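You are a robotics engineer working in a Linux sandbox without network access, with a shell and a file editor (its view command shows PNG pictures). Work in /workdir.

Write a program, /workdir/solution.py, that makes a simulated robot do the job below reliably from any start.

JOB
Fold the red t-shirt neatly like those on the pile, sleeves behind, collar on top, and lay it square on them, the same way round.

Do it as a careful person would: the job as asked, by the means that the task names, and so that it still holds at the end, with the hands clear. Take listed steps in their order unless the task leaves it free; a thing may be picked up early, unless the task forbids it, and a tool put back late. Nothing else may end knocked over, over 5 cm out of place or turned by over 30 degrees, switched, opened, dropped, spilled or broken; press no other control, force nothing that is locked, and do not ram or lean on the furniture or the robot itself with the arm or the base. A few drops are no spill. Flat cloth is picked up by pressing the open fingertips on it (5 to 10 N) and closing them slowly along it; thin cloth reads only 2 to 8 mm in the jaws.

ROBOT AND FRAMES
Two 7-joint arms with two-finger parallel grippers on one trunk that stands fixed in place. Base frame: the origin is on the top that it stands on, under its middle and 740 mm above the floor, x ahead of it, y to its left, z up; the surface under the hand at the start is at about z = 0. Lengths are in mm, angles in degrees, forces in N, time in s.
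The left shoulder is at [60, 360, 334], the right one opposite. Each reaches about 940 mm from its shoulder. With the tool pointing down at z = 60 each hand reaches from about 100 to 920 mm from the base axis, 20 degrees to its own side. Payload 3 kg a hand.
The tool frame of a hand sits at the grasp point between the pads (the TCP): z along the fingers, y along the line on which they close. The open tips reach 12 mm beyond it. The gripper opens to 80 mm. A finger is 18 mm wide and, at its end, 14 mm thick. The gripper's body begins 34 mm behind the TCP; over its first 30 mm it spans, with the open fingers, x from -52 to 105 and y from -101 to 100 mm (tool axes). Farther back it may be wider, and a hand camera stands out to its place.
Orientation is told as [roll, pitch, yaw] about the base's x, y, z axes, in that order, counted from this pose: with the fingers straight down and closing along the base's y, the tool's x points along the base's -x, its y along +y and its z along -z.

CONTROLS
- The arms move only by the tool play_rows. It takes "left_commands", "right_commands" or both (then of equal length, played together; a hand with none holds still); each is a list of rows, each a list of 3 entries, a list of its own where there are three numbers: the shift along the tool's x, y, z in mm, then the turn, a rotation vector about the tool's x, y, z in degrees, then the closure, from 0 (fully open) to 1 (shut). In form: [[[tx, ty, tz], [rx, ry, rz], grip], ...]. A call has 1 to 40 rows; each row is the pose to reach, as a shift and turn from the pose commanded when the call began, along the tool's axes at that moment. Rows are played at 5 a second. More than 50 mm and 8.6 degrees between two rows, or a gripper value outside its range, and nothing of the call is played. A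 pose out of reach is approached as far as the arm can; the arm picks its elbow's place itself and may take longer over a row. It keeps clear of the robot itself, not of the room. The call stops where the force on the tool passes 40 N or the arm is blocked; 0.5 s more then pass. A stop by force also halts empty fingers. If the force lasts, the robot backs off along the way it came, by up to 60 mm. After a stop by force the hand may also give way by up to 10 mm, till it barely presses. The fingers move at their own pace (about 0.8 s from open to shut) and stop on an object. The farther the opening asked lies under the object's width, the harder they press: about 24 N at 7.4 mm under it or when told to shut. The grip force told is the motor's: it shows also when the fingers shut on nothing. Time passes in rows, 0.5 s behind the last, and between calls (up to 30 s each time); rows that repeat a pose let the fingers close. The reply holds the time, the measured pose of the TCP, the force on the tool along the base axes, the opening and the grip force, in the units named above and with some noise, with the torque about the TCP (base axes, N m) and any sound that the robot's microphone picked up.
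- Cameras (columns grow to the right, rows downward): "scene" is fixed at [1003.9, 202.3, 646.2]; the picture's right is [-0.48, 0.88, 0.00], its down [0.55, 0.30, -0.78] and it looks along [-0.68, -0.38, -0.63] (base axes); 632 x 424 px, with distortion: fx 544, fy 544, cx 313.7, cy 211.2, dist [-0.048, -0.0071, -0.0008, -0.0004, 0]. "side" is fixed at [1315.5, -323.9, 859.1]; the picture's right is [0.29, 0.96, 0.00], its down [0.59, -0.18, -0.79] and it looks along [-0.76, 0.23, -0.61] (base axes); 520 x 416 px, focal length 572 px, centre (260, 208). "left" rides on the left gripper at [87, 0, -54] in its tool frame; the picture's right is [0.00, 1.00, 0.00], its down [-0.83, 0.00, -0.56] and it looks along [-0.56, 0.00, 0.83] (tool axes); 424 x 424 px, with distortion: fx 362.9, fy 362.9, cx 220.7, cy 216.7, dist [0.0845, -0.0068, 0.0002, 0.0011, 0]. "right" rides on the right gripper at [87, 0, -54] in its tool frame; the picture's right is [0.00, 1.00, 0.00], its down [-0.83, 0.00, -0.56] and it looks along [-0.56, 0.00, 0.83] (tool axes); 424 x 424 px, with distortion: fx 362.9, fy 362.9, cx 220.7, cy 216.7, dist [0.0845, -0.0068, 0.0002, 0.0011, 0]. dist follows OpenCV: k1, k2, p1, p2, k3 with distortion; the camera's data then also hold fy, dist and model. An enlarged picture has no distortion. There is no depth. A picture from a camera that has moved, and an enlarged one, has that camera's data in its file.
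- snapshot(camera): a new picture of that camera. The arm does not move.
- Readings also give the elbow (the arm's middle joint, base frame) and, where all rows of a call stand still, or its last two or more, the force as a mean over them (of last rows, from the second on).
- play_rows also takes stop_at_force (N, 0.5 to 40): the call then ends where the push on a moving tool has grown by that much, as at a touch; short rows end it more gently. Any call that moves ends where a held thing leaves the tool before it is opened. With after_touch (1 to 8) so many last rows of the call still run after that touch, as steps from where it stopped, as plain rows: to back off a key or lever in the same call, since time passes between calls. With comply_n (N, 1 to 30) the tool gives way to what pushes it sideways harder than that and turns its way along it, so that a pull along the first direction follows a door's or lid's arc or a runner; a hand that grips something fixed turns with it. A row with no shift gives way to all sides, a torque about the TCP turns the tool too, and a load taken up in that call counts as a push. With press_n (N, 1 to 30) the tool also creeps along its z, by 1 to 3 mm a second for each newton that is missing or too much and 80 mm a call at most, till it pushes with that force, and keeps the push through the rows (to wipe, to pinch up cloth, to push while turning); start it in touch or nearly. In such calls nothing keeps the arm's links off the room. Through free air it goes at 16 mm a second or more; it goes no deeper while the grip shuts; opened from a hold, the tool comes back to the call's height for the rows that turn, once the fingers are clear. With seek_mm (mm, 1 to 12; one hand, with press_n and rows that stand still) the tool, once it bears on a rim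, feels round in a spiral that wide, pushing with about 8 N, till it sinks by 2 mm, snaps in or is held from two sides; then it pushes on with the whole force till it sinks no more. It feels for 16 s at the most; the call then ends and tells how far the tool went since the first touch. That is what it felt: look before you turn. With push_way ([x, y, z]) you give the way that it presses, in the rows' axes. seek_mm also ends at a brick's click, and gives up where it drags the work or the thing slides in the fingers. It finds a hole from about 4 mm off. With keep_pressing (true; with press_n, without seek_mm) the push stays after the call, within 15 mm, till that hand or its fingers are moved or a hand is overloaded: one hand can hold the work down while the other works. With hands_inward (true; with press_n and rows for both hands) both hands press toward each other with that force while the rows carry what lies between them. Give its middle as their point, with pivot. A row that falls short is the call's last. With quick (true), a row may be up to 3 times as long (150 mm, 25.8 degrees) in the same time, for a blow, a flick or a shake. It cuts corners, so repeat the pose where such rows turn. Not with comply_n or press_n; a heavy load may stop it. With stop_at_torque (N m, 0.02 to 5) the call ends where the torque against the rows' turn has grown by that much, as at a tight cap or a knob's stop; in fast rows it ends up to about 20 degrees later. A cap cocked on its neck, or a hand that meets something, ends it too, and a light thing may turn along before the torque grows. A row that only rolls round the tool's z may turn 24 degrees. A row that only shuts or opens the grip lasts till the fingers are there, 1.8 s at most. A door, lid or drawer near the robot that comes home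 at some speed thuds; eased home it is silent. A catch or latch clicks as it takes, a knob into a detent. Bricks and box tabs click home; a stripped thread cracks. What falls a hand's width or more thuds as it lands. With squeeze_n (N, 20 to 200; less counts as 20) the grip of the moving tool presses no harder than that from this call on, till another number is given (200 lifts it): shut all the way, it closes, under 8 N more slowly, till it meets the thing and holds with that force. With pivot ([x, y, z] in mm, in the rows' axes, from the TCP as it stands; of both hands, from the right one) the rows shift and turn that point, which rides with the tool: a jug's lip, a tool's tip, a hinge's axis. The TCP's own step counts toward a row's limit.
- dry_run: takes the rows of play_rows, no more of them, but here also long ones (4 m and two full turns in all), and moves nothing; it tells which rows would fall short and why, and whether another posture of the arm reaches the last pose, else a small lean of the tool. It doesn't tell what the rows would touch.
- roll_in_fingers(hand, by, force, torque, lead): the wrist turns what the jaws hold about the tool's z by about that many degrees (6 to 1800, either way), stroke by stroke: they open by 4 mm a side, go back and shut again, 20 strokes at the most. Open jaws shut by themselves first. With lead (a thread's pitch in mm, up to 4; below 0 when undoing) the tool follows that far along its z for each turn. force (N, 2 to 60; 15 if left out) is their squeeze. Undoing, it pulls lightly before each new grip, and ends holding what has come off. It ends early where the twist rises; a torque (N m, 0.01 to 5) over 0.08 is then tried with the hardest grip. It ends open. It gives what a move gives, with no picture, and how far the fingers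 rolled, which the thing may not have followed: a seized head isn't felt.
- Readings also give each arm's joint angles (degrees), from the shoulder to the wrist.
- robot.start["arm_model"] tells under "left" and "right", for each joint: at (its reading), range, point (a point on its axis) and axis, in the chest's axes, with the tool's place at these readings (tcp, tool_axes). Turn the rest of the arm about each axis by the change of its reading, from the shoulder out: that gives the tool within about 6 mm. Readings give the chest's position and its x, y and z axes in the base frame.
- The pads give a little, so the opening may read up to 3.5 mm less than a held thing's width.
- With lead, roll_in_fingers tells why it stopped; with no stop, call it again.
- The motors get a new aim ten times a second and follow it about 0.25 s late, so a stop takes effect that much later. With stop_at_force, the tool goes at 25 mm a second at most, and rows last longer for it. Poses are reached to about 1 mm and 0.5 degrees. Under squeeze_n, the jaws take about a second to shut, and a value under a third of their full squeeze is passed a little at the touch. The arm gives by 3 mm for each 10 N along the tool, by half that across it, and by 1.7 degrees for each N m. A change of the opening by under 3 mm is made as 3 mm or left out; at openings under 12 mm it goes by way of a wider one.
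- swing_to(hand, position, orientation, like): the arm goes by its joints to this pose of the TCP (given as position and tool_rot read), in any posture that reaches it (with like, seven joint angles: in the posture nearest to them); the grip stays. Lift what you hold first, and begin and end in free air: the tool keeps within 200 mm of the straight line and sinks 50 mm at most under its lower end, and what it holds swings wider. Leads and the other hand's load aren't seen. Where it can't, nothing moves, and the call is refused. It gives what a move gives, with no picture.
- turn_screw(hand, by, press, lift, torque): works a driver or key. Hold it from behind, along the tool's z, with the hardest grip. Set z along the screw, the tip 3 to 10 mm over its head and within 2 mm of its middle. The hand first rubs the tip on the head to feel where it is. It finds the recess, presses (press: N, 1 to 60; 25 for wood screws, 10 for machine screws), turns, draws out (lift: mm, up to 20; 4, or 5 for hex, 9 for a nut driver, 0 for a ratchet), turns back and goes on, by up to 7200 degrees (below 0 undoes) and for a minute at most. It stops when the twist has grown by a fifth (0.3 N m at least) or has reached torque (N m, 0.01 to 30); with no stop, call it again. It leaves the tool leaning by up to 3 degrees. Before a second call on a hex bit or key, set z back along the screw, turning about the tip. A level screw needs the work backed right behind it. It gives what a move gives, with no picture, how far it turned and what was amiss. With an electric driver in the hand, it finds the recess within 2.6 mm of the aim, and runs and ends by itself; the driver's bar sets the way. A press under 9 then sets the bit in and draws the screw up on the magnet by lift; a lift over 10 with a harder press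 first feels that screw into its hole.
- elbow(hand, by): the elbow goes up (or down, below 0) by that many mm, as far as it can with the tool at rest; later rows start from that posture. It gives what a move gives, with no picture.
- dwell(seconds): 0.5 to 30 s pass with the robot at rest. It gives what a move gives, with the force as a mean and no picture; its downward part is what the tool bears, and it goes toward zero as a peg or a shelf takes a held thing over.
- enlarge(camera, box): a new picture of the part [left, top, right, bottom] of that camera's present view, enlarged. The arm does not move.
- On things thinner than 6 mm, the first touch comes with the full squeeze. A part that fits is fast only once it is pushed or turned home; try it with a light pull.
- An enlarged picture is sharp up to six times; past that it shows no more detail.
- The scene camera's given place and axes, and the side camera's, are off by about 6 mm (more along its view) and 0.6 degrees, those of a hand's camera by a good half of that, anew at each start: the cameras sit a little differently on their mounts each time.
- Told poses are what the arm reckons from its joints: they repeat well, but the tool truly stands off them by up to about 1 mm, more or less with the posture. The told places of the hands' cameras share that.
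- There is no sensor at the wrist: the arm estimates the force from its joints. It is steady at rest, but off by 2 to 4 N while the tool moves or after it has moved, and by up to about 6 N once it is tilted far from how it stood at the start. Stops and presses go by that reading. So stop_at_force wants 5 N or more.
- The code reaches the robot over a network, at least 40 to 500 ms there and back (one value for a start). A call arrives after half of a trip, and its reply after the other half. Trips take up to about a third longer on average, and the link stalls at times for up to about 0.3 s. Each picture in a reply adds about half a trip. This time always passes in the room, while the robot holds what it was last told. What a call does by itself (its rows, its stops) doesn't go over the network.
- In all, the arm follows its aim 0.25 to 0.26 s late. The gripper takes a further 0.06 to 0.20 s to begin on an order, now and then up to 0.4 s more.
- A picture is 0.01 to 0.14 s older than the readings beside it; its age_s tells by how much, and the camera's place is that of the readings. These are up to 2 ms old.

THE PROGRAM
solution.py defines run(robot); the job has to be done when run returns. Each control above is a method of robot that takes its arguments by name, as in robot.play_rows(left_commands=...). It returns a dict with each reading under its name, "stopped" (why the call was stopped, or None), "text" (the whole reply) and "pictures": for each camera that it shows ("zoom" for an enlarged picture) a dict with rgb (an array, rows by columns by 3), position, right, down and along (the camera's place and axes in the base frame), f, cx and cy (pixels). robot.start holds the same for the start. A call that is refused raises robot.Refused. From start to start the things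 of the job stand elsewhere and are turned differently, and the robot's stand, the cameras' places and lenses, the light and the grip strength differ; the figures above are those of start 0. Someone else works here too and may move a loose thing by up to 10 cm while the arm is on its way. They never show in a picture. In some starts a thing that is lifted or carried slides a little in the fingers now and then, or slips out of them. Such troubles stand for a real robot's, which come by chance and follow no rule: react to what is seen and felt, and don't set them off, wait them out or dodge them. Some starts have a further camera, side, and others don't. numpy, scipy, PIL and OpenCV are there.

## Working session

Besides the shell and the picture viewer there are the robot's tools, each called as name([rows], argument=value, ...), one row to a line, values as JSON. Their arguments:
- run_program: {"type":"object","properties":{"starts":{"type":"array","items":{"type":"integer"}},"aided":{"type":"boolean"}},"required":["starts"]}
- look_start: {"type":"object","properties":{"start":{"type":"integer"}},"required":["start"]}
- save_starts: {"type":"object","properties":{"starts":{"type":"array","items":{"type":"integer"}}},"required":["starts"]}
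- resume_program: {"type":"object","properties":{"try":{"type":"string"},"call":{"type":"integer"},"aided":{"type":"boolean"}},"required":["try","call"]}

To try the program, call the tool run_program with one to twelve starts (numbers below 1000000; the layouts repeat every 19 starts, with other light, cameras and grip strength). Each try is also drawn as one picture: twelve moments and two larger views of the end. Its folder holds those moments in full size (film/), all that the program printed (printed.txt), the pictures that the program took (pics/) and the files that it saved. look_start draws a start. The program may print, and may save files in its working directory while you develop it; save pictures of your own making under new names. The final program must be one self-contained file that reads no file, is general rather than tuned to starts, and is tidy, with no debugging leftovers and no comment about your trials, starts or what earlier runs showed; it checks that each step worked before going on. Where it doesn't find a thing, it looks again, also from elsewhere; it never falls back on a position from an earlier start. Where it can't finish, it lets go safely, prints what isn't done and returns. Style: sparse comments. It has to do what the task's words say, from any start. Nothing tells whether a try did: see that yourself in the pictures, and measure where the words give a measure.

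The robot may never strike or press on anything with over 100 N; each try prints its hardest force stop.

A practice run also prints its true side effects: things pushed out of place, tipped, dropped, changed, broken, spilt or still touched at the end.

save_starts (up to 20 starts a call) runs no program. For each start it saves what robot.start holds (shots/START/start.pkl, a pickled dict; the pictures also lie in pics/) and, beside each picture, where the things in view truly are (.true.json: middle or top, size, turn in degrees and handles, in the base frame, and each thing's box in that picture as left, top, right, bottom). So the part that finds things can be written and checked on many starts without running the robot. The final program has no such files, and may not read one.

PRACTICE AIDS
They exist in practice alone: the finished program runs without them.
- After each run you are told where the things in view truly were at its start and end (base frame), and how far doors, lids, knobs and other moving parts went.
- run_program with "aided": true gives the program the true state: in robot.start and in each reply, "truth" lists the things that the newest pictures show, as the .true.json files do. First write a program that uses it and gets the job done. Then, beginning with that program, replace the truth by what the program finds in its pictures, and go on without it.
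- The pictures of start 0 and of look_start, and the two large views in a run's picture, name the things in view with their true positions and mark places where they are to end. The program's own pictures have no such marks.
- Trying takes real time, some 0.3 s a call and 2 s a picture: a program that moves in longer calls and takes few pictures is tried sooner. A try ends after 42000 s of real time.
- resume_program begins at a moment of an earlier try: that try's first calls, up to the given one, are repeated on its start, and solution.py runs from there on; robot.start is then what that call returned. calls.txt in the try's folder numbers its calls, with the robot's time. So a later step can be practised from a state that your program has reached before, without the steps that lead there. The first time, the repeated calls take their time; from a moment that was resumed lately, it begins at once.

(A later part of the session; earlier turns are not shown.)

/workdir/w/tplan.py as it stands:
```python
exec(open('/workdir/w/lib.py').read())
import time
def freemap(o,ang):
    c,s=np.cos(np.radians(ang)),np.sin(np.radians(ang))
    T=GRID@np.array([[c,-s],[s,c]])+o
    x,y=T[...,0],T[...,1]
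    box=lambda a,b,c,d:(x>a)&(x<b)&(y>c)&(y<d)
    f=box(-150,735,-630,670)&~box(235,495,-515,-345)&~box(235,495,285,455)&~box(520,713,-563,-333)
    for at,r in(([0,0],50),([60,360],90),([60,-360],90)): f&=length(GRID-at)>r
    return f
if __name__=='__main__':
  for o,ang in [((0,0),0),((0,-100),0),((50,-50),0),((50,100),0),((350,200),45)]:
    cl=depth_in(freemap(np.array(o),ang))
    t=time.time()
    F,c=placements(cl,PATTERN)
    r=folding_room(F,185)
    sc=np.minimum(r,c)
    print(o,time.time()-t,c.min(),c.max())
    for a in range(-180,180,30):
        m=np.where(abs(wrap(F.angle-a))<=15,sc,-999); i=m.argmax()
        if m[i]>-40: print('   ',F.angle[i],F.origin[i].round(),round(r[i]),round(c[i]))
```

```bash
cd /workdir; cat src/p6_job.py src/dbg.py old/008/exp.py
```

```text
class Job:
    brush, hem_half, top_half, crease, bite, lift = 40.0, 83.0, 89.0, 205.0, 24.0, 105.0

    def __init__(self, robot):
        self.hands = Hands(robot)
        self.eyes = Eyes(robot, self.hands)
        self.history, self.misses = [], 0

    def choose(self, footprint, makers, afterwards):
        """The best of the makers' tracks that lays the footprint on the free table and its middle, or None."""
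        def rate(make, frames, clear, later, fine):
            tracks = make(frames)
            reach = best_room(tracks, fine)
            rooms = np.minimum([reach, later, clear], 25)
            if not fine:
                rooms[:2] = np.maximum(rooms[:2], 15 + 0.25 * rooms[:2])
            effort = abs(tracks[0][:, -1, 3] - tracks[0][:, 0, 3]) / 30
            return rooms.min(0) + 0.3 * rooms.mean(0) - effort - 1000 * (fine & ((reach < -6) | (rooms.min(0) < -15)))

        frames, clear = placements(self.eyes.clearance, footprint)
        later = afterwards(frames)
        options = []
        for make in makers:
            few = np.argsort(-rate(make, frames, clear, later, False))[:60]
            scores = rate(make, frames[few], clear[few], afterwards(frames[few], fine=True), True)
            frame = frames[few[scores.argmax()]]
            options.append((scores.max(), make(frame), frame.place(footprint.mean(0))))
        score, *plan = max(options, key=lambda option: option[0])
        return plan if score > -500 else None

    def hang(self, mask, tip, drop):
        inside = inward(mask, tip)
        point = tip + (20 + 5 * self.misses + 8 * (not self.history)) * inside
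        for run in (drop, drop - 70, drop - 140):
            footprint = np.array([[0, 20], [100, -160], [90, 90 - run], [0, -run], [-90, 90 - run], [-100, -160]], float)
            both_ends = functools.partial(pinch_room, points=np.array([[0, 0], [0, -run]]))
            for turns in ((0,), (45, -45, 90)):
                makers = [functools.partial(hang_tracks, point=point, closing=heading(inside) + wrap(turn + 50 * self.misses, 180), drop=drop, run=run)
                          for turn in turns]
                plan = sample(self.eyes.clearance, point, -99) > 5 and self.choose(footprint, makers, both_ends)
                if plan:
                    return plan

    def spread(self, mask, points, drop, foot):
        points = facing_out(points, mask)
        half = length(points[1] - points[0]) / 2 + 10
        if sample(self.eyes.clearance, points, -99).min() < 5:
            return None
        for run in drop + 40 * (foot > 150) - np.array([0, 60, 120]):
            footprint = np.array([[half, 15], [foot, -run], [-foot, -run], [-half, 15]])
            makers = [functools.partial(spread_tracks, points=points, drop=drop, run=run, flip=flip) for flip in (0, 1)]
            edges = 0.9 * footprint[[[0, 1], [2, 3]] if foot < 150 else [[1, 2]], :]
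            plan = self.choose(footprint, makers, lambda frame, fine=False: np.min([pinch_room(frame, edge, fine) for edge in edges], axis=0))
            if plan:
                return plan

    def spread_tips(self, mask, pair, drop, foot):
        return self.spread(mask, [tip + (22 + 5 * self.misses) * inward(mask, tip) for tip in pair], drop, foot)

    def spread_shoulders(self, mask, points):
        left, right = points = facing_out(points, mask)
        return self.spread(mask, points + (20 + 4 * self.misses) * way(heading(right - left) - 90), 385, 160)

    def lay_by_hem(self, mask, corners, flip):
        """Holds the shirt by its hem and lays it where it can be folded."""
        left, right = facing_out(corners, mask)
        hem, half = Frame((left + right) / 2, heading(right - left) - 90), length(right - left) / 2 - 17
        points = hem.place([[x, hem.ends(mask, x)[0] + 16 + 4 * self.misses] for x in (half, -half)])
        if sample(self.eyes.clearance, points, -99).min() < 5:
            return None
        drop = COLLAR[1] - 35
        for run in (drop + 50, drop + 20, drop - 10):
            footprint = np.clip(PATTERN, [-195, 0], [195, 999])
            footprint = [0, 30] - footprint - np.outer(footprint[:, 1] > CUFF_TOP[1], [0, max(0, run - drop - 20)])
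            make = functools.partial(spread_tracks, points=points, drop=drop, run=run, flip=flip, stretch=np.clip(2 * (HEM[0] - 20 - half), 0, 45))
            plan = self.choose(footprint, [make], lambda frame, fine=False: folding_room(Frame(frame.place([0, 30]), frame.angle + 180), fine))
            if plan:
                return plan

    def unfolding_moves(self, view, fits):
        """Names and plans of the moves that may open the shirt further, the most promising first."""
        mask, history, released = view.shirt, self.history, self.hands.released
        hem, shoulders = hem_corners(mask, fits), shoulder_points(fits)
        stuck = history[-2:] == ["hem"] * 2 and not lies_flat(mask, fits[0]) or history[-4:] == ["hem"] * 4
        if hem is not None and not (stuck and shoulders is not None):
            yield "hem", self.lay_by_hem(mask, hem, view.face_up())
            yield "hem", self.lay_by_hem(mask, hem, not view.face_up())
        if shoulders is not None and history and history[-2:] != ["shoulders"] * 2:
            yield "shoulders", self.spread_shoulders(mask, shoulders)
        corners, fullness = tips(mask)
        held = [corners[length(corners - point).argmin()] for point in released if history]
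        if len(held) == 2 and history[-2:] != ["corners"] * 2:
            away = abs((corners - released[0]) @ way(heading(released[1] - released[0]) + 90))
            border, pairs = outline(mask)[0], []
            for i, j in itertools.combinations(range(len(corners)), 2):
                span, depth = length(corners[i] - corners[j]), max(away[i], away[j])
                if 230 < span < 540 and depth > 0.75 * away.max():
                    beside = (border - corners[i]) @ way(heading(corners[j] - corners[i]) + 90)
                    slack = min(beside.max(), -beside.min()) + max(0, 300 - span)
                    pairs.append((400 * (fullness[i] + fullness[j]) + 0.4 * slack - 0.3 * depth, i, j))
            for _, i, j in sorted(pairs)[:3]:
                yield "corners", self.spread_tips(mask, corners[[i, j]], 400, 160)
        if len(held) == 1 and history != ["hang"]:
            far = corners[length(corners - held[0]).argmax()]
            if length(far - held[0]) > 400:
                yield "ends", self.spread_tips(mask, [held[0], far], 340, 110)
        start = held[-1] if held else middle_of(view.motif if area(view.motif) > 300 else mask)
        for i in np.argsort(150 * fullness - length(corners - start)):
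            yield "hang", self.hang(mask, corners[i], 510 if history else 450)

    def unfold(self, moves=18):
        """Opens the shirt till it lies flat and face down where it can be folded."""
        self.history, self.misses = [], 0
        for _ in range(moves):
            view = self.eyes.find("shirt")
            fits = fit_pattern(view.shirt)
            if lies_flat(view.shirt, fits[0]) and not view.face_up() and folding_room(fits[0][None], True) > -15:
                return view, fits[0]
            feasible = (move for move in self.unfolding_moves(view, fits) if move[1])
            tried = list(itertools.islice(feasible, 1 + self.misses // 2))
            if not tried:
                raise Failed("the shirt lies out of reach")
            name, (tracks, middle) = tried[-1]
            gap = min((30 if self.history else 46) + 8 * self.misses, 60)
            if self.hands.carry(tracks, gap, 220, shake_at={"hem": 0, "hang": 2}.get(name, 4)):
                self.history.append(name)
                self.eyes.places["shirt"], self.misses = middle, 0
            else:
                self.misses = (self.misses + 1) % 6
        raise Failed("the shirt could not be spread out")

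    def fold_side(self, view, fit, side):
        """Folds one side in with its sleeve."""
        for gap in (28, 36, 44):
            low = fit.ends(view.shirt, side * 135)[0] + 26
            tracks = []
            for up, inset, half, loop in ((low, 1, self.hem_half, 0), (CUFF_TOP[1] - 3, 7, self.top_half, 14)):
                grip = abs(fit.sides(view.shirt, up)[(side + 1) // 2]) - gap - inset
                tracks.append(fold_track(fit, (side * grip, up), (side * (2 * half + loop - grip), up), gap, 24, self.brush))
            done = self.hands.carry(tracks, gap, 120)
            view = self.eyes.find("shirt", 600, 8)
            fit = Fit(Shape(view.shirt), fit.origin, fit.angle)
            if done:
                break
        return view, fit

    def measure(self, angle, height=480.0, level=12.0):
        view = self.eyes.find("shirt", height, level)
        return view, Packet(view.shirt, angle)

    def slide(self, packet, middle, angle):
        if self.hands.slide(slide_track(self.eyes.clearance, packet, middle, angle)):
            self.eyes.places["shirt"] = middle
            return angle
        return packet.angle

    def make_room(self, view, strip):
        """Slides the strip to where both hands can fold it."""
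        if halving_room(strip) > -5 + abs(wrap(strip.angle, 180)) / 2:
            return view, strip
        frames, clear = placements(self.eyes.clearance, strip.local(strip.corners))
        middles = frames.place(strip.local(strip.middle))
        effort = length(middles - strip.middle) / 60 + abs(wrap(frames.angle - strip.angle)) / 20 + abs(wrap(frames.angle, 180)) / 6
        best = (np.min([halving_room(frames), clear + 10, np.full(len(clear), 28)], axis=0) - effort).argmax()
        return self.measure(self.slide(strip, middles[best], frames.angle[best]), 600, 8)

    def half_tracks(self, view, strip, gap, over=True):
        mask, top = view.shirt, strip.size[1]
        crease = top - COLLAR[1] + self.crease
        high, low = strip.sides(mask, top - 50), strip.sides(mask, 40)
        tracks = []
        if over:
            for x in high.mean() + np.array([-1, 1]) * max(68, np.ptp(high) / 2 - 17):
                grip = strip.ends(mask, x)[1] - gap - 3
                tracks.append(fold_track(strip, (x, grip), (x + low.mean() - high.mean(), 2 * crease - grip - 2), gap, 33, self.brush))
        else:
            for x in low.mean() + np.array([-1, 1]) * max(66, np.ptp(low) / 2 - 17):
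                grip = strip.ends(mask, x)[0] + gap + 2
                tracks.append(fold_track(strip, (x, grip), (x - low.mean() + high.mean(), 2 * crease - grip + 2), gap, 33, self.brush))
        return tracks

    def line_up(self, packet):
        """Slides the packet behind the pile's collar end, turned like the pile."""
        for _ in range(3):
            pile = Packet(self.eyes.find("pile", 480, 34).pile)
            middle = pile.place([0, pile.size[1] + 50 + packet.size[1] / 2])
            off = abs(pile.local(packet.middle) - pile.local(middle))
            if off[0] < 12 and off[1] < 25 and abs(wrap(packet.angle - pile.angle)) < 5:
                break
            packet = self.measure(self.slide(packet, middle, pile.angle))[1]
        return packet, pile

import os, pickle, json, time, sys, traceback
T0 = time.time()
LOG = open('log.txt', 'a')
SEQ = [0]
def tru(r, name='red t'):
    t = [t for t in r.get('truth', []) if name in t['name']]
    return t[0] if t else None
def log(*a):
    print(*a, file=LOG, flush=True)
def ri(v):
    return None if v is None else np.round(np.array(v, float)).astype(int).tolist()
class Spy:
    def __init__(self, robot):
        self.r, self.start, self.Refused, self.n, self.last, self.clock = robot, robot.start, robot.Refused, 0, robot.start, 0
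        if 'left_elbow' not in self.start: self.start = robot.dwell(seconds=0.5)
    def __getattr__(self, name):
        def call(**kw):
            try:
                r = getattr(self.r, name)(**kw)
            except self.Refused as e:
                log(' !! refused', name, str(e)[:200]); raise
            self.n += 1
            self.last = r
            if name == 'snapshot': self.eye = kw['camera']
            if 'left_position' in r and name not in ('snapshot', 'enlarge'):
                self.clock = r['clock']
                f = sys._getframe(1)
                while f.f_code.co_name in ('play', 'follow'): f = f.f_back
                extra = [l for l in r['text'].split('\n') if not l.startswith(('left_', 'right_', 'clock', 'chest', 'left joints', 'right joints', 'stops so'))]
                hs = [h for h in HANDS if h + '_commands' in kw or kw.get('hand') == h]
                log(f" #{self.n} {f.f_code.co_name} {'n%d' % len(kw[hs[0] + '_commands']) if name == 'play_rows' else name + str(ri(r[hs[0] + '_elbow']))} R{time.time() - T0:.0f} t{r['clock']}", *[f"{h[0]}{ri(r[h + '_position'][:2])} z{r[h + '_position'][2]} w{r[h + '_grip_width']} F{r[h + '_ft_force'][2]:.0f}" for h in hs], ('!!' if name != 'elbow' else '') + str(extra) if extra else '')
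                with open('full.jsonl', 'a') as o: o.write(json.dumps({'n': self.n, **{k: v for k, v in r.items() if k.startswith(('left_', 'right_', 'clock'))}}) + '\n')
            return r
        return call
LAST = {}
def draw(tag, tracks=()):
    view = LAST['view']
    im = cv2.resize(np.ascontiguousarray(view.rgb[:, :, ::-1]), None, fx=2, fy=2)
    px = lambda p: np.round((np.asarray(p)[..., :2] - ORIGIN)[..., ::-1] / CELL * 2).astype(np.int32)
    t = LAST['truth']
    if t:
        for n, q in zip(['H1', 'H2', 'S2', 'S1', 'N'], t['own_corners'] + [t['neck']]):
            cv2.circle(im, tuple(map(int, px(q))), 3, (0, 255, 255), -1)
            cv2.putText(im, n, tuple(map(int, px(q))), 0, 0.7, (0, 255, 255), 2)
    for q in tracks:
        cv2.polylines(im, [px(q)], False, (255, 255, 255), 1); cv2.circle(im, tuple(map(int, px(q[0]))), 9, (255, 255, 255), 3)
    x, y = px(middle_of(view.shirt if area(view.shirt) > 8000 and 'pile' not in tag else view.seen))
    im = cv2.copyMakeBorder(im, 320, 320, 320, 320, 0)[y:y + 640, x:x + 640]
    if LAST.get('file'): os.remove(LAST['file'])
    LAST['file'] = f'v{SEQ[0]:02d}_{tag}.jpg'
    cv2.imwrite(LAST['file'], im)
BUDGET = [1e9]
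JOB = [None]
class Eyes(Eyes):
    def look(self, target, height=650.0, level=4.0):
        view = super().look(target, height, level)
        SEQ[0] += 1
        r = self.robot.last
        LAST.update(view=view, truth=tru(r), file=None)
        pickle.dump({'pic': view.picture, 'truth': tru(r), 'all': r.get('truth'), 'level': level, 'free': np.packbits(self.free), 'released': self.arms.released, 'history': list(JOB[0].history), 'call': self.robot.n, 'errors': self.errors, 'places': dict(self.places)}, open(f'o{SEQ[0]:02d}.pkl', 'wb'))
        f = sys._getframe(1)
        tag = f.f_locals.get('name', 'x') if f.f_code.co_name == 'find' else f.f_code.co_name
        draw(tag)
        b = tru(r, 'blue t')
        log('== look', SEQ[0], tag, f'call{self.robot.n} t{self.robot.clock:.0f}', *([tru(r)['lies_open'], tru(r)['top_z']] if tru(r) else []), *(['blue', ri(b['centre']), b['yaw']] if b and level > 20 else []))
        return view
class Hands(Hands):
    def carry(self, tracks, *a, **k):
        f = sys._getframe(1)
        tag = f.f_locals.get('name', f.f_code.co_name)
        if f.f_code.co_name == 'unfold' and self.robot.clock > BUDGET[0]: raise SystemExit
        margin, paths = assign_hands(tracks)
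        log('>> carry', tag, round(float(margin)), {h[0]: ri(p[[0, -2], :5]) for h, p in paths.items()})
        draw(tag, tracks)
        ok = super().carry(tracks, *a, **k)
        if not ok: log(' !! carry failed')
        return ok
    def slide(self, path):
        log('>> slide', ri(path[[0, -1]]))
        ok = super().slide(path)
        if not ok: log(' !! slide failed')
        return ok
class Job(Job):
    def __init__(self, robot):
        self.robot = Spy(robot)
        JOB[0], START[0] = self, robot.start
        super().__init__(self.robot)
    def measure(self, *a, **k):
        view, p = super().measure(*a, **k)
        log('   measured', ri(p.middle), ri(p.angle), ri(p.size), round(p.fullness, 2), [ri(p.sides(view.shirt, y * p.size[1])) for y in (0.08, 0.35, 0.6, 0.85)])
        return view, p
    def oblique(self, point, tag):
        for cam in ('side', 'scene'):
            p = START[0]['pictures'].get(cam)
            if p is None: continue
            u, v = project(p, [*point, 30]); h = 190 * p['f'] / length(np.r_[point, 30] - p['position'])
            H, W = p['rgb'].shape[:2]; h = min(h, 200)
            if not (0 < u < W and 0 < v < H): continue
            u, v = np.clip(u, h, W - h), np.clip(v, h, H - h)
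            z = self.robot.enlarge(camera=cam, box=ri([u - h, v - h, u + h, v + h]))['pictures']['zoom']
            cv2.imwrite(f's{SEQ[0]:02d}_{tag}_{cam}.jpg', z['rgb'][:, :, ::-1])
START = [None]

def run(robot):
    try:
        go(robot)
    except BaseException:
        log(' !! ' + traceback.format_exc())

def go(robot):
    s = int(os.getcwd().split('start')[-1])
    job = Job(robot); eyes, hands = job.eyes, job.hands
    BUDGET[0] = 300
    job.brush = (45.0, 15.0, 45.0)[s % 3]
    job.bite, job.lift = ((24, 105), (32, 105), (24, 90), (18, 105))[s % 4]
    over = s not in (3, 7, 11, 5)
    eyes.calibrate()
    eyes.survey()
    view, fit = job.unfold()
    log('flat', ri(fit.origin), ri(fit.angle), ri(fit.sides(view.shirt, 337)))
    for side in (1, -1):
        view, fit = job.fold_side(view, fit, side)
        log('side', ri(fit.origin), ri(fit.angle), [ri(fit.sides(view.shirt, y)) for y in (35, 130, 250, 370)])
    job.oblique(middle_of(view.shirt), 'strip')
    view, strip = job.make_room(view, Packet(view.shirt, fit.angle))
    name = 'half'
    hands.carry(job.half_tracks(view, strip, 30, over), 30, 150) or hands.carry(job.half_tracks(view, strip, 40, over), 40, 150)
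    eyes.places['shirt'] = strip.place([0, 100 if over else 320])
    view, packet = job.measure(strip.angle + 180 * over)
    job.oblique(packet.middle, 'packet')
    if not over:
        name = 'flip'
        points = packet.place([[68, 10], [-68, 10]])
        drop = packet.size[1] - 30
        plan = job.choose(np.array([[100, 50], [100, -drop - 20], [-100, -drop - 20], [-100, 50.]]), [functools.partial(spread_tracks, points=points, drop=drop - 10, run=drop, flip=1, last=32)],
                          lambda fr, fine=False: 25 - length(fr.origin - packet.place([0, 2 * drop])) / 20)
        hands.carry(plan[0], 36, 150)
        eyes.places['shirt'] = plan[1]
        view, packet = job.measure(plan[0][0][-1, 3] + 180)
        job.oblique(packet.middle, 'flipped')
    packet, pile = job.line_up(packet)
    log('pile', ri(pile.middle), ri(pile.angle), ri(pile.size))
    name = 'drag'
    hands.carry([drag_track(packet, pile, job.bite, 34, job.lift)], 34, 110) or hands.carry([drag_track(packet, pile, 38, 44, job.lift)], 44, 110)
    eyes.places['shirt'] = pile.middle
    view, packet = job.measure(pile.angle, 480, 54)
    job.oblique(packet.middle, 'placed')
    if s % 2 == 0:
        p = np.array([*packet.middle, 140, pile.angle - 90, 0, 0, 80.])
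        hands.travel({'right': p})
        hands.follow({'right': [changed(p, z=78)]}, 90)
        hands.press(['right'], 5)
        a = hands.pose['right']; d = unit(pile.middle - packet.middle) * max(12, length(pile.middle - packet.middle))
        hands.play({'right': np.linspace(a, a + [*d, 0, wrap(pile.angle - packet.angle), 0, 0, 0], 6)[1:]}, press_n=5)
        hands.follow({'right': [changed(hands.pose['right'], z=140)]})
        job.measure(pile.angle, 480, 54)
    hands.travel({})
```

```bash
cd /workdir; cat w/lib.py w/mock.py; cat old/exp_drag.py; ls runs | tail -40
```

```text
import glob,json,sys,re,pickle
exec(''.join(open(f).read() for f in sorted(glob.glob('/workdir/src/p[0-9]*.py'))))
def loadpic(f):
    p=json.load(open(f[:-4]+'.json'))
    p={k:(np.array(v) if isinstance(v,list) else v) for k,v in p.items()}
    p['rgb']=cv2.imread(f)[:,:,::-1].copy()
    return p
def px(p,k=1): return np.round((np.asarray(p)[...,:2]-ORIGIN)[...,::-1]/CELL*k).astype(np.int32)
def tile(tiles,cols,name='/workdir/w/a.jpg'):
    tiles=list(tiles)
    while len(tiles)%cols: tiles.append(tiles[0]*0)
    cv2.imwrite(name,np.vstack([np.hstack(tiles[i:i+cols]) for i in range(0,len(tiles),cols)]),[1,92])
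def crop(im,c,half,size):
    x,y=px(c); h=int(half/CELL)
    im=cv2.copyMakeBorder(im,h,h,h,h,0)
    return cv2.resize(im[y:y+2*h,x:x+2*h],(size,size),interpolation=cv2.INTER_AREA if size<2*h else cv2.INTER_CUBIC)
def look(run,s,k): return pickle.load(open(f'/workdir/runs/{run}_start{s}/o{k:02d}.pkl','rb'))
def ortho(pics,g,z=4.0):
    g=np.dstack([g,np.full(g.shape[:2],z)]); im=None
    for p in pics:
        uv=np.nan_to_num(project(p,g),nan=-9).astype(np.float32)-.5
        r=cv2.remap(np.ascontiguousarray(p['rgb']),uv[...,0],uv[...,1],cv2.INTER_CUBIC)
        ok=(uv>1).all(-1)&(uv[...,0]<p['rgb'].shape[1]-2)&(uv[...,1]<p['rgb'].shape[0]-2)
        if im is None: im=r
        else: im[ok]=r[ok]
    return im[:,:,::-1].copy()
def job_at(run,s,k):
    o=look(run,s,k)
    class Rb: start=pickle.load(open(f'/workdir/shots/{int(s)%19}/start.pkl','rb'))
    j=Job(Rb); v=View(o['pic'],o['level'])
    j.eyes.free=np.unpackbits(o['free'])[:GRID.shape[0]*GRID.shape[1]].reshape(GRID.shape[:2])>0; j.eyes.known[:]=True
    j.eyes.places=o.get('places',{}); j.eyes.map_table(v); j.history=o['history']; j.hands.released=o['released']
    return j,v,o
# kinematic stand-in for the robot: catches crashes and refused rows only.  usage: mock.py START [layout]
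import os,pickle,json,sys,glob,numpy as np,cv2,shutil
S=int(sys.argv[1]); d=f"/tmp/{os.environ.get('RUN','000')}_start{S}"; shutil.rmtree(d,ignore_errors=True); os.makedirs(d); os.chdir(d)
G={}; exec(compile(open('/workdir/solution.py').read(),'/workdir/solution.py','exec'),G)
from scipy.spatial.transform import Rotation as Ro
H={'__name__':'x'}; exec(open('/workdir/w/tplan.py').read(),H)
free=H['freemap'](np.array([0,0]),0); F=G['Frame']([245,0],0); PT=G['PATTERN']; PL=G['Frame']([618,-560],90)
fold=np.array([[-88,0],[88,0],[88,200],[52,222],[0,212],[-52,222],[-88,200]])
stages=[(0,4),(0,5),(6,6),(4,8),(0,7),F.place(PT),F.place(np.minimum(PT,[90,999])),F.place(np.clip(PT,[-90,0],[90,999])),F.place(fold)]+[F.place(fold)]*(len(sys.argv)>2)+[PL.place(fold)]
class R:
    Refused=RuntimeError
    def __init__(s):
        s.start=pickle.load(open('/workdir/shots/0/start.pkl','rb')); s.r=dict(s.start); s.k=0; s.r['pictures']={}; s.r['text']='clock'
    def play_rows(s,**kw):
        for h in('left','right'):
            rows=kw.get(h+'_commands')
            if not rows: continue
            json.dumps(kw); assert len(rows)<=40
            P=np.array([[0,0,0]]+[r[0] for r in rows]); Q=Ro.from_rotvec([[0,0,0]]+[r[1] for r in rows],degrees=True)
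            k=3 if kw.get('quick') else 1
            assert np.linalg.norm(np.diff(P,axis=0),axis=1).max()<=50*k and np.degrees((Q[:-1].inv()*Q[1:]).magnitude()).max()<=8.6*k
            R0=Ro.from_euler('xyz',s.r[h+'_tool_rot'],degrees=True).as_matrix()*[-1,1,-1]
            s.r[h+'_position']=(s.r[h+'_position']+R0@P[-1]).round(1).tolist()
            if 'press_n' in kw: s.r[h+'_position'][2]-=8
            s.r[h+'_tool_rot']=Ro.from_matrix(R0@Q[-1].as_matrix()*[-1,1,-1]).as_euler('xyz',degrees=True).tolist()
            s.r[h+'_grip_width']=max(3,80*(1-rows[-1][2])); s.r[h+'_ft_force']=[0,0,kw.get('press_n',0)]; n=len(rows)
            s.r[h+'_elbow']=G['arm_model'](h,np.array([*s.r[h+'_position'],*s.r[h+'_tool_rot'][::-1],0]))[0][0].tolist()
        s.k+=kw.get('press_n',0)==7
        s.r['clock']=round(s.r['clock']+0.7+n/5,1); return dict(s.r)
    def snapshot(s,camera):
        h=camera if camera in('left','right') else 'left'; R0=Ro.from_euler('xyz',s.r[h+'_tool_rot'],degrees=True).as_matrix()*[-1,1,-1]
        p=dict(position=s.r[h+'_position']+R0@[87,0,-54],right=R0@[0,1,0],down=R0@[-.828,0,-.561],along=R0@[-.561,0,.828],f=363.,cx=212.,cy=212.)
        im=np.where(free[...,None],[200,150,100],[150,140,130]).astype(np.uint8)
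        cv2.fillPoly(im,[H['px'](PL.place(fold))],(100,130,160))
        st=stages[min(s.k,len(stages)-1)]
        if isinstance(st,tuple):
            v=H['View'](H['look']('005',*st)['pic']); im[v.shirt]=v.rgb[v.shirt]
        else: cv2.fillPoly(im,[H['px'](st)],(170,70,60))
        if s.k>=8: cv2.circle(im,tuple(map(int,H['px'](0.6*st[:2].mean(0)+0.4*st.mean(0)))),14,(230,225,215),-1)
        v,u=np.mgrid[0:424,0:424]; d=p['along']+((u-212)/363)[...,None]*p['right']+((v-212)/363)[...,None]*p['down']
        q=((p['position'][:2]-d[...,:2]*(p['position'][2]-(50 if s.k>=len(stages)-1 else 5))/d[...,2:]-G['ORIGIN'])/2).astype(np.float32)
        p['rgb']=cv2.remap(im,q[...,1],q[...,0],1); return {'pictures':{h:p,'zoom':p}}
    def enlarge(s,camera,box): return s.snapshot(camera)
G['run'](R())
os.system("grep -v '^ #' log.txt; tail -1 log.txt")

def run(robot):
    try:
        go(robot)
    except BaseException:
        log(' !! ' + traceback.format_exc())

class Box(Frame):
    def __init__(self, middle, angle, size):
        super().__init__(Frame(middle, angle).place([0, -size[1] / 2]), angle)
        self.size, self.middle = np.array(size, float), np.array(middle, float)

def go(robot):
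    job = Job(robot); eyes, hands = job.eyes, job.hands
    job.robot.clock = 0
    eyes.errors = ERRORS
    packet, pile = Box((611, -172), 94, (185, 228)), Box((615, -451), 91, (177, 214))
    eyes.places = {'shirt': pile.middle, 'pile': pile.middle}
    n = [0]
    def shot():
        n[0] += 1
        r = job.robot.enlarge(camera='side', box=[0, 190, 320, 416])
        cv2.imwrite(f'd{n[0]:02d}.jpg', r['pictures']['zoom']['rgb'][:, :, ::-1])
        log('   hand', ri(hands.pose['right'][:3]), [(ri(t['centre']), t.get('yaw'), t.get('top_z')) for t in (tru(r, 'blue t'), tru(r, 'green t'), tru(r)) if t])
    k = int(os.getcwd().split('/')[-1][:3]) - 10
    profile, speed = [([(-55, 105), (0, 130), (85, 165), (135, 150)], 110),
                      ([(-55, 105), (0, 122), (85, 140), (145, 128)], 110),
                      ([(-55, 105), (0, 122), (85, 140), (145, 128)], 240),
                      ([(-55, 100), (0, 108), (85, 112), (150, 105)], 600)][k]
    top = pile.size[1] + 8
    t = track(waypoint(packet.place([0, 7]), TOUCH + 3, packet.angle), waypoint(packet.place([0, 29]), 75, packet.angle),
              *[waypoint(pile.place([0, top - d]), z, pile.angle) for d, z in profile], waypoint(pile.place([0, 10]), 75, pile.angle))
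    p = assign_hands([t])[1]['right']
    hands.travel({'right': changed(p[0], z=103, gap=34)})
    hands.pinch({'right': p[0]}, {'right': way(t[0, 3])}, 34)
    if speed < 300:
        hands.follow({'right': p[1:-1]}, speed)
    else:
        hands.follow({'right': p[1:3]}, 110)
        hands.play(hands.timed({'right': p[3:-1]}, speed), quick=True)
    hands.let_go({'right': p[-1, :2] - p[-2, :2]}, 34)
    job.measure(pile.angle, 480, 54); shot()
ERRORS = {'left': np.array([-4.487, -1.795]), 'right': np.array([-5.773, -2.264])}
006_start2
006_start3
006_start4
006_start5
006_start6
006_start7
006_start8
006_start9
007_start0
007_start1
007_start10
007_start11
007_start12
007_start18
007_start19
007_start2
007_start21
007_start3
007_start4
007_start5
008_start0
008_start1
008_start10
008_start11
008_start2
008_start3
008_start4
008_start5
008_start6
008_start7
008_start8
008_start9
009_start0
010_start0
011_start0
012_start0
013_start0
014_start0
014_start7
015_start2
```

```bash
cd /workdir; cat w/sheet2.py w/close.py w/res.py; grep -v '^ #' runs/008_start0/log.txt; 
```

```text
import sys,glob,cv2,numpy as np,re
# one row per start: RUN size [starts comma] [skip tag]
run=sys.argv[1]; size=int(sys.argv[2]); starts=sys.argv[3].split(',') if len(sys.argv)>3 and sys.argv[3]!='all' else None
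rows=[]
for d in sorted(glob.glob(f'/workdir/runs/{run}*'),key=lambda d:[int(x) for x in re.findall(r'\d+',d)]):
    s=d.split('start')[-1]
    if starts and s not in starts: continue
    tiles=[]
    for f in sorted(glob.glob(d+'/v*.jpg')):
        if 'survey' in f or 'v04_pile' in f: continue
        im=cv2.resize(cv2.imread(f),(size,size),interpolation=cv2.INTER_AREA)
        cv2.putText(im,s+' '+f.split('/')[-1][1:-4],(3,14),0,0.45,(0,0,0),3)
        cv2.putText(im,s+' '+f.split('/')[-1][1:-4],(3,14),0,0.45,(255,255,255),1)
        tiles.append(im)
    if tiles: rows.append(tiles)
cols=int(sys.argv[4]) if len(sys.argv)>4 else max(map(len,rows))
out=[]
for t in rows:
    while len(t)%cols: t.append(t[0]*0)
    out+=[np.hstack(t[i:i+cols]) for i in range(0,len(t),cols)]
cv2.imwrite('/workdir/w/a.jpg',np.vstack(out),[1,92])
# close.py RUN half size cols s:k s:k ...
exec(open('/workdir/w/lib.py').read())
run,half,size,cols=sys.argv[1],*map(int,sys.argv[2:5]); T=[]
for a in sys.argv[5:]:
    if '/' in a: run,a=a.split('/')
    s,k=a.split(':')
    d=glob.glob(f'/workdir/runs/{run}_*start{s}')[0] if s else glob.glob(f'/workdir/runs/{run}_*')[0]
    if k[0]=='s':
        f=sorted(glob.glob(f'{d}/{k}*.jpg')); im=cv2.resize(cv2.imread(f[0]),(size,size),interpolation=cv2.INTER_AREA) if f else np.zeros((size,size,3),np.uint8)
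    else:
        o=pickle.load(open(f'{d}/o{int(k):02d}.pkl','rb')); v=View(o['pic'],o['level']); c=middle_of(v.shirt)
        im=ortho([o['pic']],(np.dstack(np.mgrid[0:size,0:size])/size-.5)*2*half+c,o['level'])
        im=np.clip(im*(185/np.median(v.rgb[v.shirt][:,0])),0,255).astype(np.uint8)
    cv2.putText(im,f'{run} {a}',(5,16),0,.5,(0,0,0),2); T.append(im)
tile(T,cols)
# res.py FIRST LAST : top views and oblique pictures of resumed experiments
exec(open('/workdir/w/lib.py').read())
R=[]
for n in range(int(sys.argv[1]),int(sys.argv[2])+1):
    d=glob.glob(f'/workdir/runs/{n:03d}_*')[0]; T=[]
    print(n,*[l[:150] for l in open(d+'/log.txt').read().split('\n') if l.startswith(('== look','   meas')) or '!!' in l],sep='\n  ')
    for f in sorted(glob.glob(d+'/o*.pkl')):
        o=pickle.load(open(f,'rb')); v=View(o['pic'],o['level']); c=middle_of(v.shirt)
        im=ortho([o['pic']],(np.dstack(np.mgrid[0:320,0:320])/320-.5)*320+c,o['level'])
        T.append(np.clip(im*(185/np.median(v.rgb[v.shirt][:,0])),0,255).astype(np.uint8))
    for f in sorted(glob.glob(d+'/d*.jpg')):
        im=cv2.imread(f); h,w=im.shape[:2]; T.append(cv2.resize(im[h-int(.55*w):,:int(.55*w)],(320,320)))
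    cv2.putText(T[0],str(n),(5,16),0,.5,(0,0,0),2); R.append(T)
k=max(map(len,R)); tile([t for T in R for t in T+[T[0]*0]*(k-len(T))],k*max(1,5//k))
== look 1 survey call8 t14 0.22 65.0
== look 2 survey call10 t18 0.22 65.0
== look 3 survey call12 t21 0.22 65.0
== look 4 shirt call14 t25 0.22 65.0
>> carry hang 38 {'l': [[538, -117, 14, -54, 0], [602, 225, 21, -52, 0]]}
== look 5 shirt call24 t50 0.29 60.0
>> carry hang 28 {'l': [[353, 80, 14, -60, 0], [234, -93, 21, -60, 0]]}
== look 6 shirt call34 t77 0.36 49.0
>> carry ends 25 {'r': [[250, -101, 14, 38, 6], [173, -133, 21, 52, 22]], 'l': [[606, 181, 14, -142, 0], [449, 227, 21, -128, 0]]}
== look 7 shirt call45 t106 0.66 30.0
>> carry shoulders 25 {'l': [[513, 143, 14, -89, 0], [251, 165, 21, -90, 22]], 'r': [[517, -131, 14, 91, 0], [251, -109, 21, 90, 8]]}
== look 8 shirt call56 t136 0.97 22.0
>> carry hem 27 {'l': [[604, 144, 14, -92, 0], [266, 102, 21, -90, 4]], 'r': [[594, -126, 14, 88, 0], [266, -174, 21, 90, 21]]}
== look 9 shirt call64 t161 0.98 24.0
== look 10 shirt call66 t163 0.98 24.0
flat [232, -33] 360 [-242, 236]
>> carry fold_side 33 {'l': [[258, -179, 14, -180, 0], [259, -68, 24, -180, 0]], 'r': [[567, -251, 14, 0, 0], [569, -27, 24, 0, 0]]}
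== look 11 shirt call75 t190 0.74 38.0
side [232, -34] 359 [[-155, 69], [-158, 80], [-200, 82], [-196, 86]]
>> carry fold_side 33 {'r': [[264, 105, 14, 179, 0], [263, 5, 24, 179, 0]], 'l': [[573, 183, 14, -1, 0], [569, -56, 24, -1, 0]]}
== look 12 shirt call86 t218 0.5 37.0
side [228, -14] 358 [[-57, 103], [-65, 102], [-69, 99], [-72, 101]]
>> carry half 14 {'l': [[638, 27, 14, -91, -8], [239, 31, 33, -91, -10]], 'r': [[622, -111, 14, 89, -8], [251, -107, 33, 89, 3]]}
== look 13 shirt call96 t240 0.26 44.0
   measured [305, -49] -180 [184, 229] 0.92 [[-90, 90], [-90, 90], [-91, 91], [-91, 87]]
== look 14 pile call100 t244 0.26 44.0 blue [618, -447, 31] 1.0
>> slide [[305, -49, 14, -180], [612, -180, 14, -269]]
== look 15 shirt call109 t262 0.27 37.0
   measured [611, -172] 94 [185, 228] 0.91 [[-90, 89], [-92, 91], [-90, 92], [-91, 84]]
== look 16 pile call111 t264 0.27 37.0 blue [618, -447, 31] 1.0
pile [615, -451] 91 [177, 214]
>> carry drag 38 {'r': [[619, -278, 17, 4, 0], [617, -552, 75, 1, 0]]}
== look 17 shirt call119 t284 0.26 83.0 blue [618, -468, 31] 0.0
   measured [620, -456] 87 [182, 218] 0.91 [[-83, 88], [-85, 87], [-88, 87], [-88, 90]]
== look 18 shirt call129 t297 0.26 76.0 blue [617, -468, 31] 0.0
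   measured [618, -451] 89 [185, 221] 0.91 [[-84, 89], [-87, 89], [-90, 92], [-92, 91]]
```

```bash
cd /workdir; python w/sheet2.py 008 200 2,8,9,10 10; for s in 2 8 9 10; do echo "--- $s"; grep -v '^ #' runs/008_start$s/log.txt | cut -c1-170 | tail -n +4; done
```

```text
--- 2
== look 4 shirt call14 t28 0.22 65.0
>> carry hang 37 {'r': [[364, -54, 14, 20, 0], [250, 142, 21, 22, 0]]}
== look 5 shirt call24 t56 0.33 53.0
>> carry hang 35 {'r': [[336, -177, 14, 12, 3], [257, 182, 21, 15, 0]]}
== look 6 shirt call36 t87 0.43 43.0
>> carry hang 24 {'l': [[270, -269, 14, -200, 0], [399, -302, 21, -165, 0]]}
== look 7 shirt call46 t129 0.5 49.0
>> carry ends 14 {'r': [[399, -295, 14, -70, 0], [623, -109, 21, -38, 0]], 'l': [[240, 131, 14, -70, 13], [263, 167, 21, -38, 16]]}
== look 8 shirt call58 t167 0.65 32.0
>> carry shoulders 13 {'r': [[287, -188, 14, 102, 21], [392, -278, 21, 45, 1]], 'l': [[231, 80, 14, -78, 4], [586, -84, 21, -135, 0]]}
== look 9 shirt call70 t202 0.84 58.0
>> carry corners 11 {'r': [[164, -15, 14, 44, 0], [402, -278, 21, 45, 0]], 'l': [[351, 166, 14, -136, 0], [586, -94, 21, -135, 0]]}
== look 10 shirt call81 t237 0.86 34.0
>> carry hem 15 {'l': [[583, -93, 14, 45, 0], [550, -180, 21, 30, 0]], 'r': [[398, -276, 14, 45, 0], [311, -318, 21, 30, 22]]}
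 !! carry failed
== look 11 shirt call92 t274 0.85 29.0
>> carry shoulders 9 {'r': [[98, -38, 14, 28, 18], [409, -309, 21, 45, 0]], 'l': [[306, 134, 14, -140, -2], [601, -117, 21, -135, 0]]}
== look 12 shirt call103 t310 0.82 47.0
 !! Traceback (most recent call last):
  File "solution.py", line 1113, in run
    go(robot)
    ~~^^^^^^^
  File "solution.py", line 1126, in go
    view, fit = job.unfold()
                ~~~~~~~~~~^^
  File "solution.py", line 941, in unfold
    if self.hands.carry(tracks, gap, 220, shake_at={"hem": 0, "hang": 2}.get(name, 4)):
       ~~~~~~~~~~~~~~~~^^^^^^^^^^^^^^^^^^^^^^^^^^^^^^^^^^^^^^^^^^^^^^^^^^^^^^^^^^^^^^^
  File "solution.py", line 1078, in carry
    if f.f_code.co_name == 'unfold' and self.robot.clock > BUDGET[0]: raise SystemExit
                                                                      ^^^^^^^^^^^^^^^^
SystemExit

--- 8
== look 4 shirt call14 t28 0.22 65.0
>> carry hang 30 {'l': [[500, -164, 14, -46, 0], [709, 105, 21, -45, 0]]}
== look 5 shirt call24 t56 0.32 62.0
>> carry hang 29 {'r': [[434, -80, 14, 91, 0], [699, -36, 21, 90, 0]]}
== look 6 shirt call35 t86 0.44 48.0
>> carry ends 26 {'l': [[244, 15, 14, -187, 0], [181, -113, 21, -210, 0]], 'r': [[689, -41, 14, 173, 0], [569, -337, 21, 150, 0]]}
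 !! carry failed
== look 7 shirt call43 t110 0.44 48.0
>> carry ends 25 {'l': [[247, 3, 14, -188, 0], [189, -133, 21, -202, 0]], 'r': [[687, -55, 14, 172, 0], [599, -303, 21, 158, 0]]}
== look 8 shirt call54 t144 0.57 34.0
== look 9 shirt call57 t147 0.57 34.0
>> carry shoulders 26 {'l': [[492, -1, 14, -60, -8], [577, 100, 21, -53, -8]], 'r': [[587, -167, 14, 120, -8], [693, -51, 21, 127, -8]]}
 !! carry failed
== look 10 shirt call66 t171 0.54 33.0
>> carry shoulders 30 {'l': [[487, -14, 14, -64, -8], [566, 128, 21, -45, -8]], 'r': [[570, -186, 14, 116, -8], [700, -6, 21, 135, -8]]}
== look 11 shirt call76 t204 0.74 28.0
>> carry shoulders 27 {'r': [[354, -175, 14, 109, -8], [693, -35, 21, 128, -8]], 'l': [[293, 5, 14, -71, -8], [577, 116, 21, -52, -8]]}
 !! carry failed
== look 12 shirt call84 t226 0.74 28.0
>> carry corners 28 {'r': [[425, -242, 14, -56, 0], [692, -10, 21, -53, 0]], 'l': [[303, -59, 14, -56, 0], [558, 165, 21, -53, 0]]}
== look 13 shirt call95 t259 0.74 36.0
>> carry shoulders 27 {'r': [[397, -171, 14, 124, -8], [694, -52, 21, 128, -8]], 'l': [[289, -10, 14, -56, -8], [575, 102, 21, -52, -8]]}
== look 14 shirt call107 t293 0.68 40.0
>> carry corners 25 {'r': [[295, -86, 14, 41, 0], [197, -84, 21, 68, 9]], 'l': [[482, 74, 14, -139, 0], [291, 143, 21, -112, 10]]}
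== look 15 shirt call118 t327 0.88 29.0
 !! Traceback (most recent call last):
  File "solution.py", line 1113, in run
    go(robot)
    ~~^^^^^^^
  File "solution.py", line 1126, in go
    view, fit = job.unfold()
                ~~~~~~~~~~^^
  File "solution.py", line 941, in unfold
    if self.hands.carry(tracks, gap, 220, shake_at={"hem": 0, "hang": 2}.get(name, 4)):
       ~~~~~~~~~~~~~~~~^^^^^^^^^^^^^^^^^^^^^^^^^^^^^^^^^^^^^^^^^^^^^^^^^^^^^^^^^^^^^^^
  File "solution.py", line 1078, in carry
    if f.f_code.co_name == 'unfold' and self.robot.clock > BUDGET[0]: raise SystemExit
                                                                      ^^^^^^^^^^^^^^^^
SystemExit

--- 9
== look 4 shirt call14 t28 0.22 65.0
>> carry hang 28 {'r': [[500, -188, 14, 93, 0], [211, -4, 21, 90, 0]]}
== look 5 shirt call24 t56 0.43 39.0
== look 6 shirt call26 t58 0.43 39.0
>> carry hang 35 {'r': [[576, -46, 14, 56, 0], [254, -93, 21, 52, 4]]}
== look 7 shirt call36 t86 0.38 58.0
>> carry ends 27 {'l': [[252, -87, 14, -215, 0], [218, -130, 21, -218, 0]], 'r': [[605, -332, 14, 145, 0], [560, -392, 21, 142, 0]]}
== look 8 shirt call46 t121 0.52 32.0
== look 9 shirt call49 t125 0.52 32.0
>> carry shoulders 20 {'l': [[206, -139, 14, -162, 0], [286, -321, 21, -172, 0]], 'r': [[460, -57, 14, 198, 0], [551, -286, 21, 188, -4]]}
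== look 10 shirt call61 t170 0.71 41.0
>> carry corners -5 {'r': [[303, -325, 14, 80, 22], [276, -188, 21, 90, 22]], 'l': [[291, 11, 14, -88, 0], [276, 148, 21, -90, 13]]}
== look 11 shirt call73 t215 0.7 37.0
>> carry corners 20 {'r': [[608, -99, 14, 194, 0], [617, -296, 21, 180, 0]], 'l': [[265, -186, 14, -166, 0], [263, -296, 21, -180, 0]]}
== look 12 shirt call86 t262 0.76 31.0
>> carry hem 22 {'l': [[298, 32, 14, -5, 0], [340, -316, 21, -8, -4]], 'r': [[581, 8, 14, 175, 0], [621, -353, 21, 172, 0]]}
 !! carry failed
== look 13 shirt call98 t298 0.49 49.0
>> carry hang 31 {'r': [[301, -134, 14, 85, 4], [697, -152, 21, 82, 0]]}
== look 14 shirt call110 t329 0.42 42.0
 !! Traceback (most recent call last):
  File "solution.py", line 1113, in run
    go(robot)
    ~~^^^^^^^
  File "solution.py", line 1126, in go
    view, fit = job.unfold()
                ~~~~~~~~~~^^
  File "solution.py", line 941, in unfold
    if self.hands.carry(tracks, gap, 220, shake_at={"hem": 0, "hang": 2}.get(name, 4)):
       ~~~~~~~~~~~~~~~~^^^^^^^^^^^^^^^^^^^^^^^^^^^^^^^^^^^^^^^^^^^^^^^^^^^^^^^^^^^^^^^
  File "solution.py", line 1078, in carry
    if f.f_code.co_name == 'unfold' and self.robot.clock > BUDGET[0]: raise SystemExit
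                                                                      ^^^^^^^^^^^^^^^^
SystemExit

--- 10
== look 4 shirt call15 t26 0.22 65.0
>> carry hang 37 {'r': [[381, -58, 14, 26, 0], [234, 142, 21, 22, 0]]}
== look 5 shirt call26 t53 0.36 42.0
>> carry hang 29 {'r': [[346, -160, 14, 49, 0], [174, 131, 21, 52, 0]]}
== look 6 shirt call37 t80 0.43 45.0
== look 7 shirt call39 t81 0.43 45.0
>> carry shoulders 16 {'r': [[421, -135, 14, 139, 0], [376, -330, 21, 38, 7]], 'l': [[213, 43, 14, -41, 0], [593, -163, 21, -142, 0]]}
== look 8 shirt call50 t114 0.88 52.0
>> carry hem 9 {'l': [[160, -83, 14, -138, -1], [311, -350, 21, -150, 3]], 'r': [[364, 102, 14, 39, 18], [550, -212, 21, 30, 12]]}
== look 9 shirt call60 t149 0.86 29.0
== look 10 shirt call63 t153 0.86 29.0
>> carry hem 3 {'l': [[554, -210, 14, 30, 0], [554, -194, 21, 30, 0]], 'r': [[308, -352, 14, 30, 22], [307, -336, 21, 30, 22]]}
== look 11 shirt call78 t198 0.86 27.0
>> carry hem 5 {'l': [[555, -195, 14, 31, 0], [552, -195, 21, 30, 0]], 'r': [[315, -341, 14, 31, 22], [309, -335, 21, 30, 22]]}
== look 12 shirt call88 t229 0.91 26.0
flat [456, -310] 117 [-186, 179]
>> carry fold_side 36 {'r': [[558, -203, 14, 117, 0], [470, -249, 24, 117, 0]], 'l': [[442, 62, 14, -63, 0], [344, 12, 24, -63, 0]]}
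== look 13 shirt call96 t248 0.76 38.0
side [455, -308] 118 [[-156, 102], [-160, 107], [-193, 108], [-179, 123]]
>> carry fold_side 15 {'r': [[317, -346, 14, -50, 22], [406, -299, 24, -62, 0]], 'l': [[150, -88, 14, -62, 9], [265, -28, 24, -62, 0]]}
== look 14 shirt call107 t273 0.58 37.0
side [446, -314] 118 [[-87, 115], [-90, 118], [-88, 119], [-83, 131]]
>> slide [[363, -116, 14, 115], [328, -84, 14, 128]]
== look 15 shirt call119 t292 0.57 34.0
   measured [324, -88] 121 [222, 434] 0.9 [[-97, 106], [-102, 105], [-108, 97], [-111, 108]]
>> carry half 16 {'r': [[151, 19, 14, 40, -8], [351, -302, 33, 32, 10]], 'l': [[318, 101, 14, -149, -8], [501, -194, 33, -149, -7]]}
== look 16 shirt call127 t314 0.3 48.0
   measured [370, -193] -55 [252, 201] 0.86 [[-122, 95], [-123, 110], [-123, 105], [-124, 99]]
== look 17 pile call131 t317 0.3 48.0 blue [683, -318, 31] 44.0
>> slide [[370, -193, 14, -55], [498, -131, 14, -226]]
== look 18 shirt call139 t336 0.3 47.0
   measured [488, -124] 136 [240, 216] 0.79 [[-118, 85], [-119, 110], [-118, 94], [-120, 92]]
== look 19 pile call141 t341 0.3 47.0 blue [683, -318, 31] 44.0
pile [681, -320] 134 [184, 224]
>> carry drag 40 {'r': [[560, -195, 17, 46, 0], [747, -388, 75, 44, 0]]}
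== look 20 shirt call149 t359 0.27 79.0 blue [744, -369, 31] 53.0
   measured [680, -325] 140 [226, 223] 0.77 [[-91, 79], [-112, 91], [-107, 100], [-101, 77]]
== look 21 shirt call160 t376 0.28 80.0 blue [744, -369, 31] 53.0
   measured [678, -322] 138 [231, 214] 0.79 [[-100, 81], [-113, 99], [-117, 98], [-105, 86]]
```

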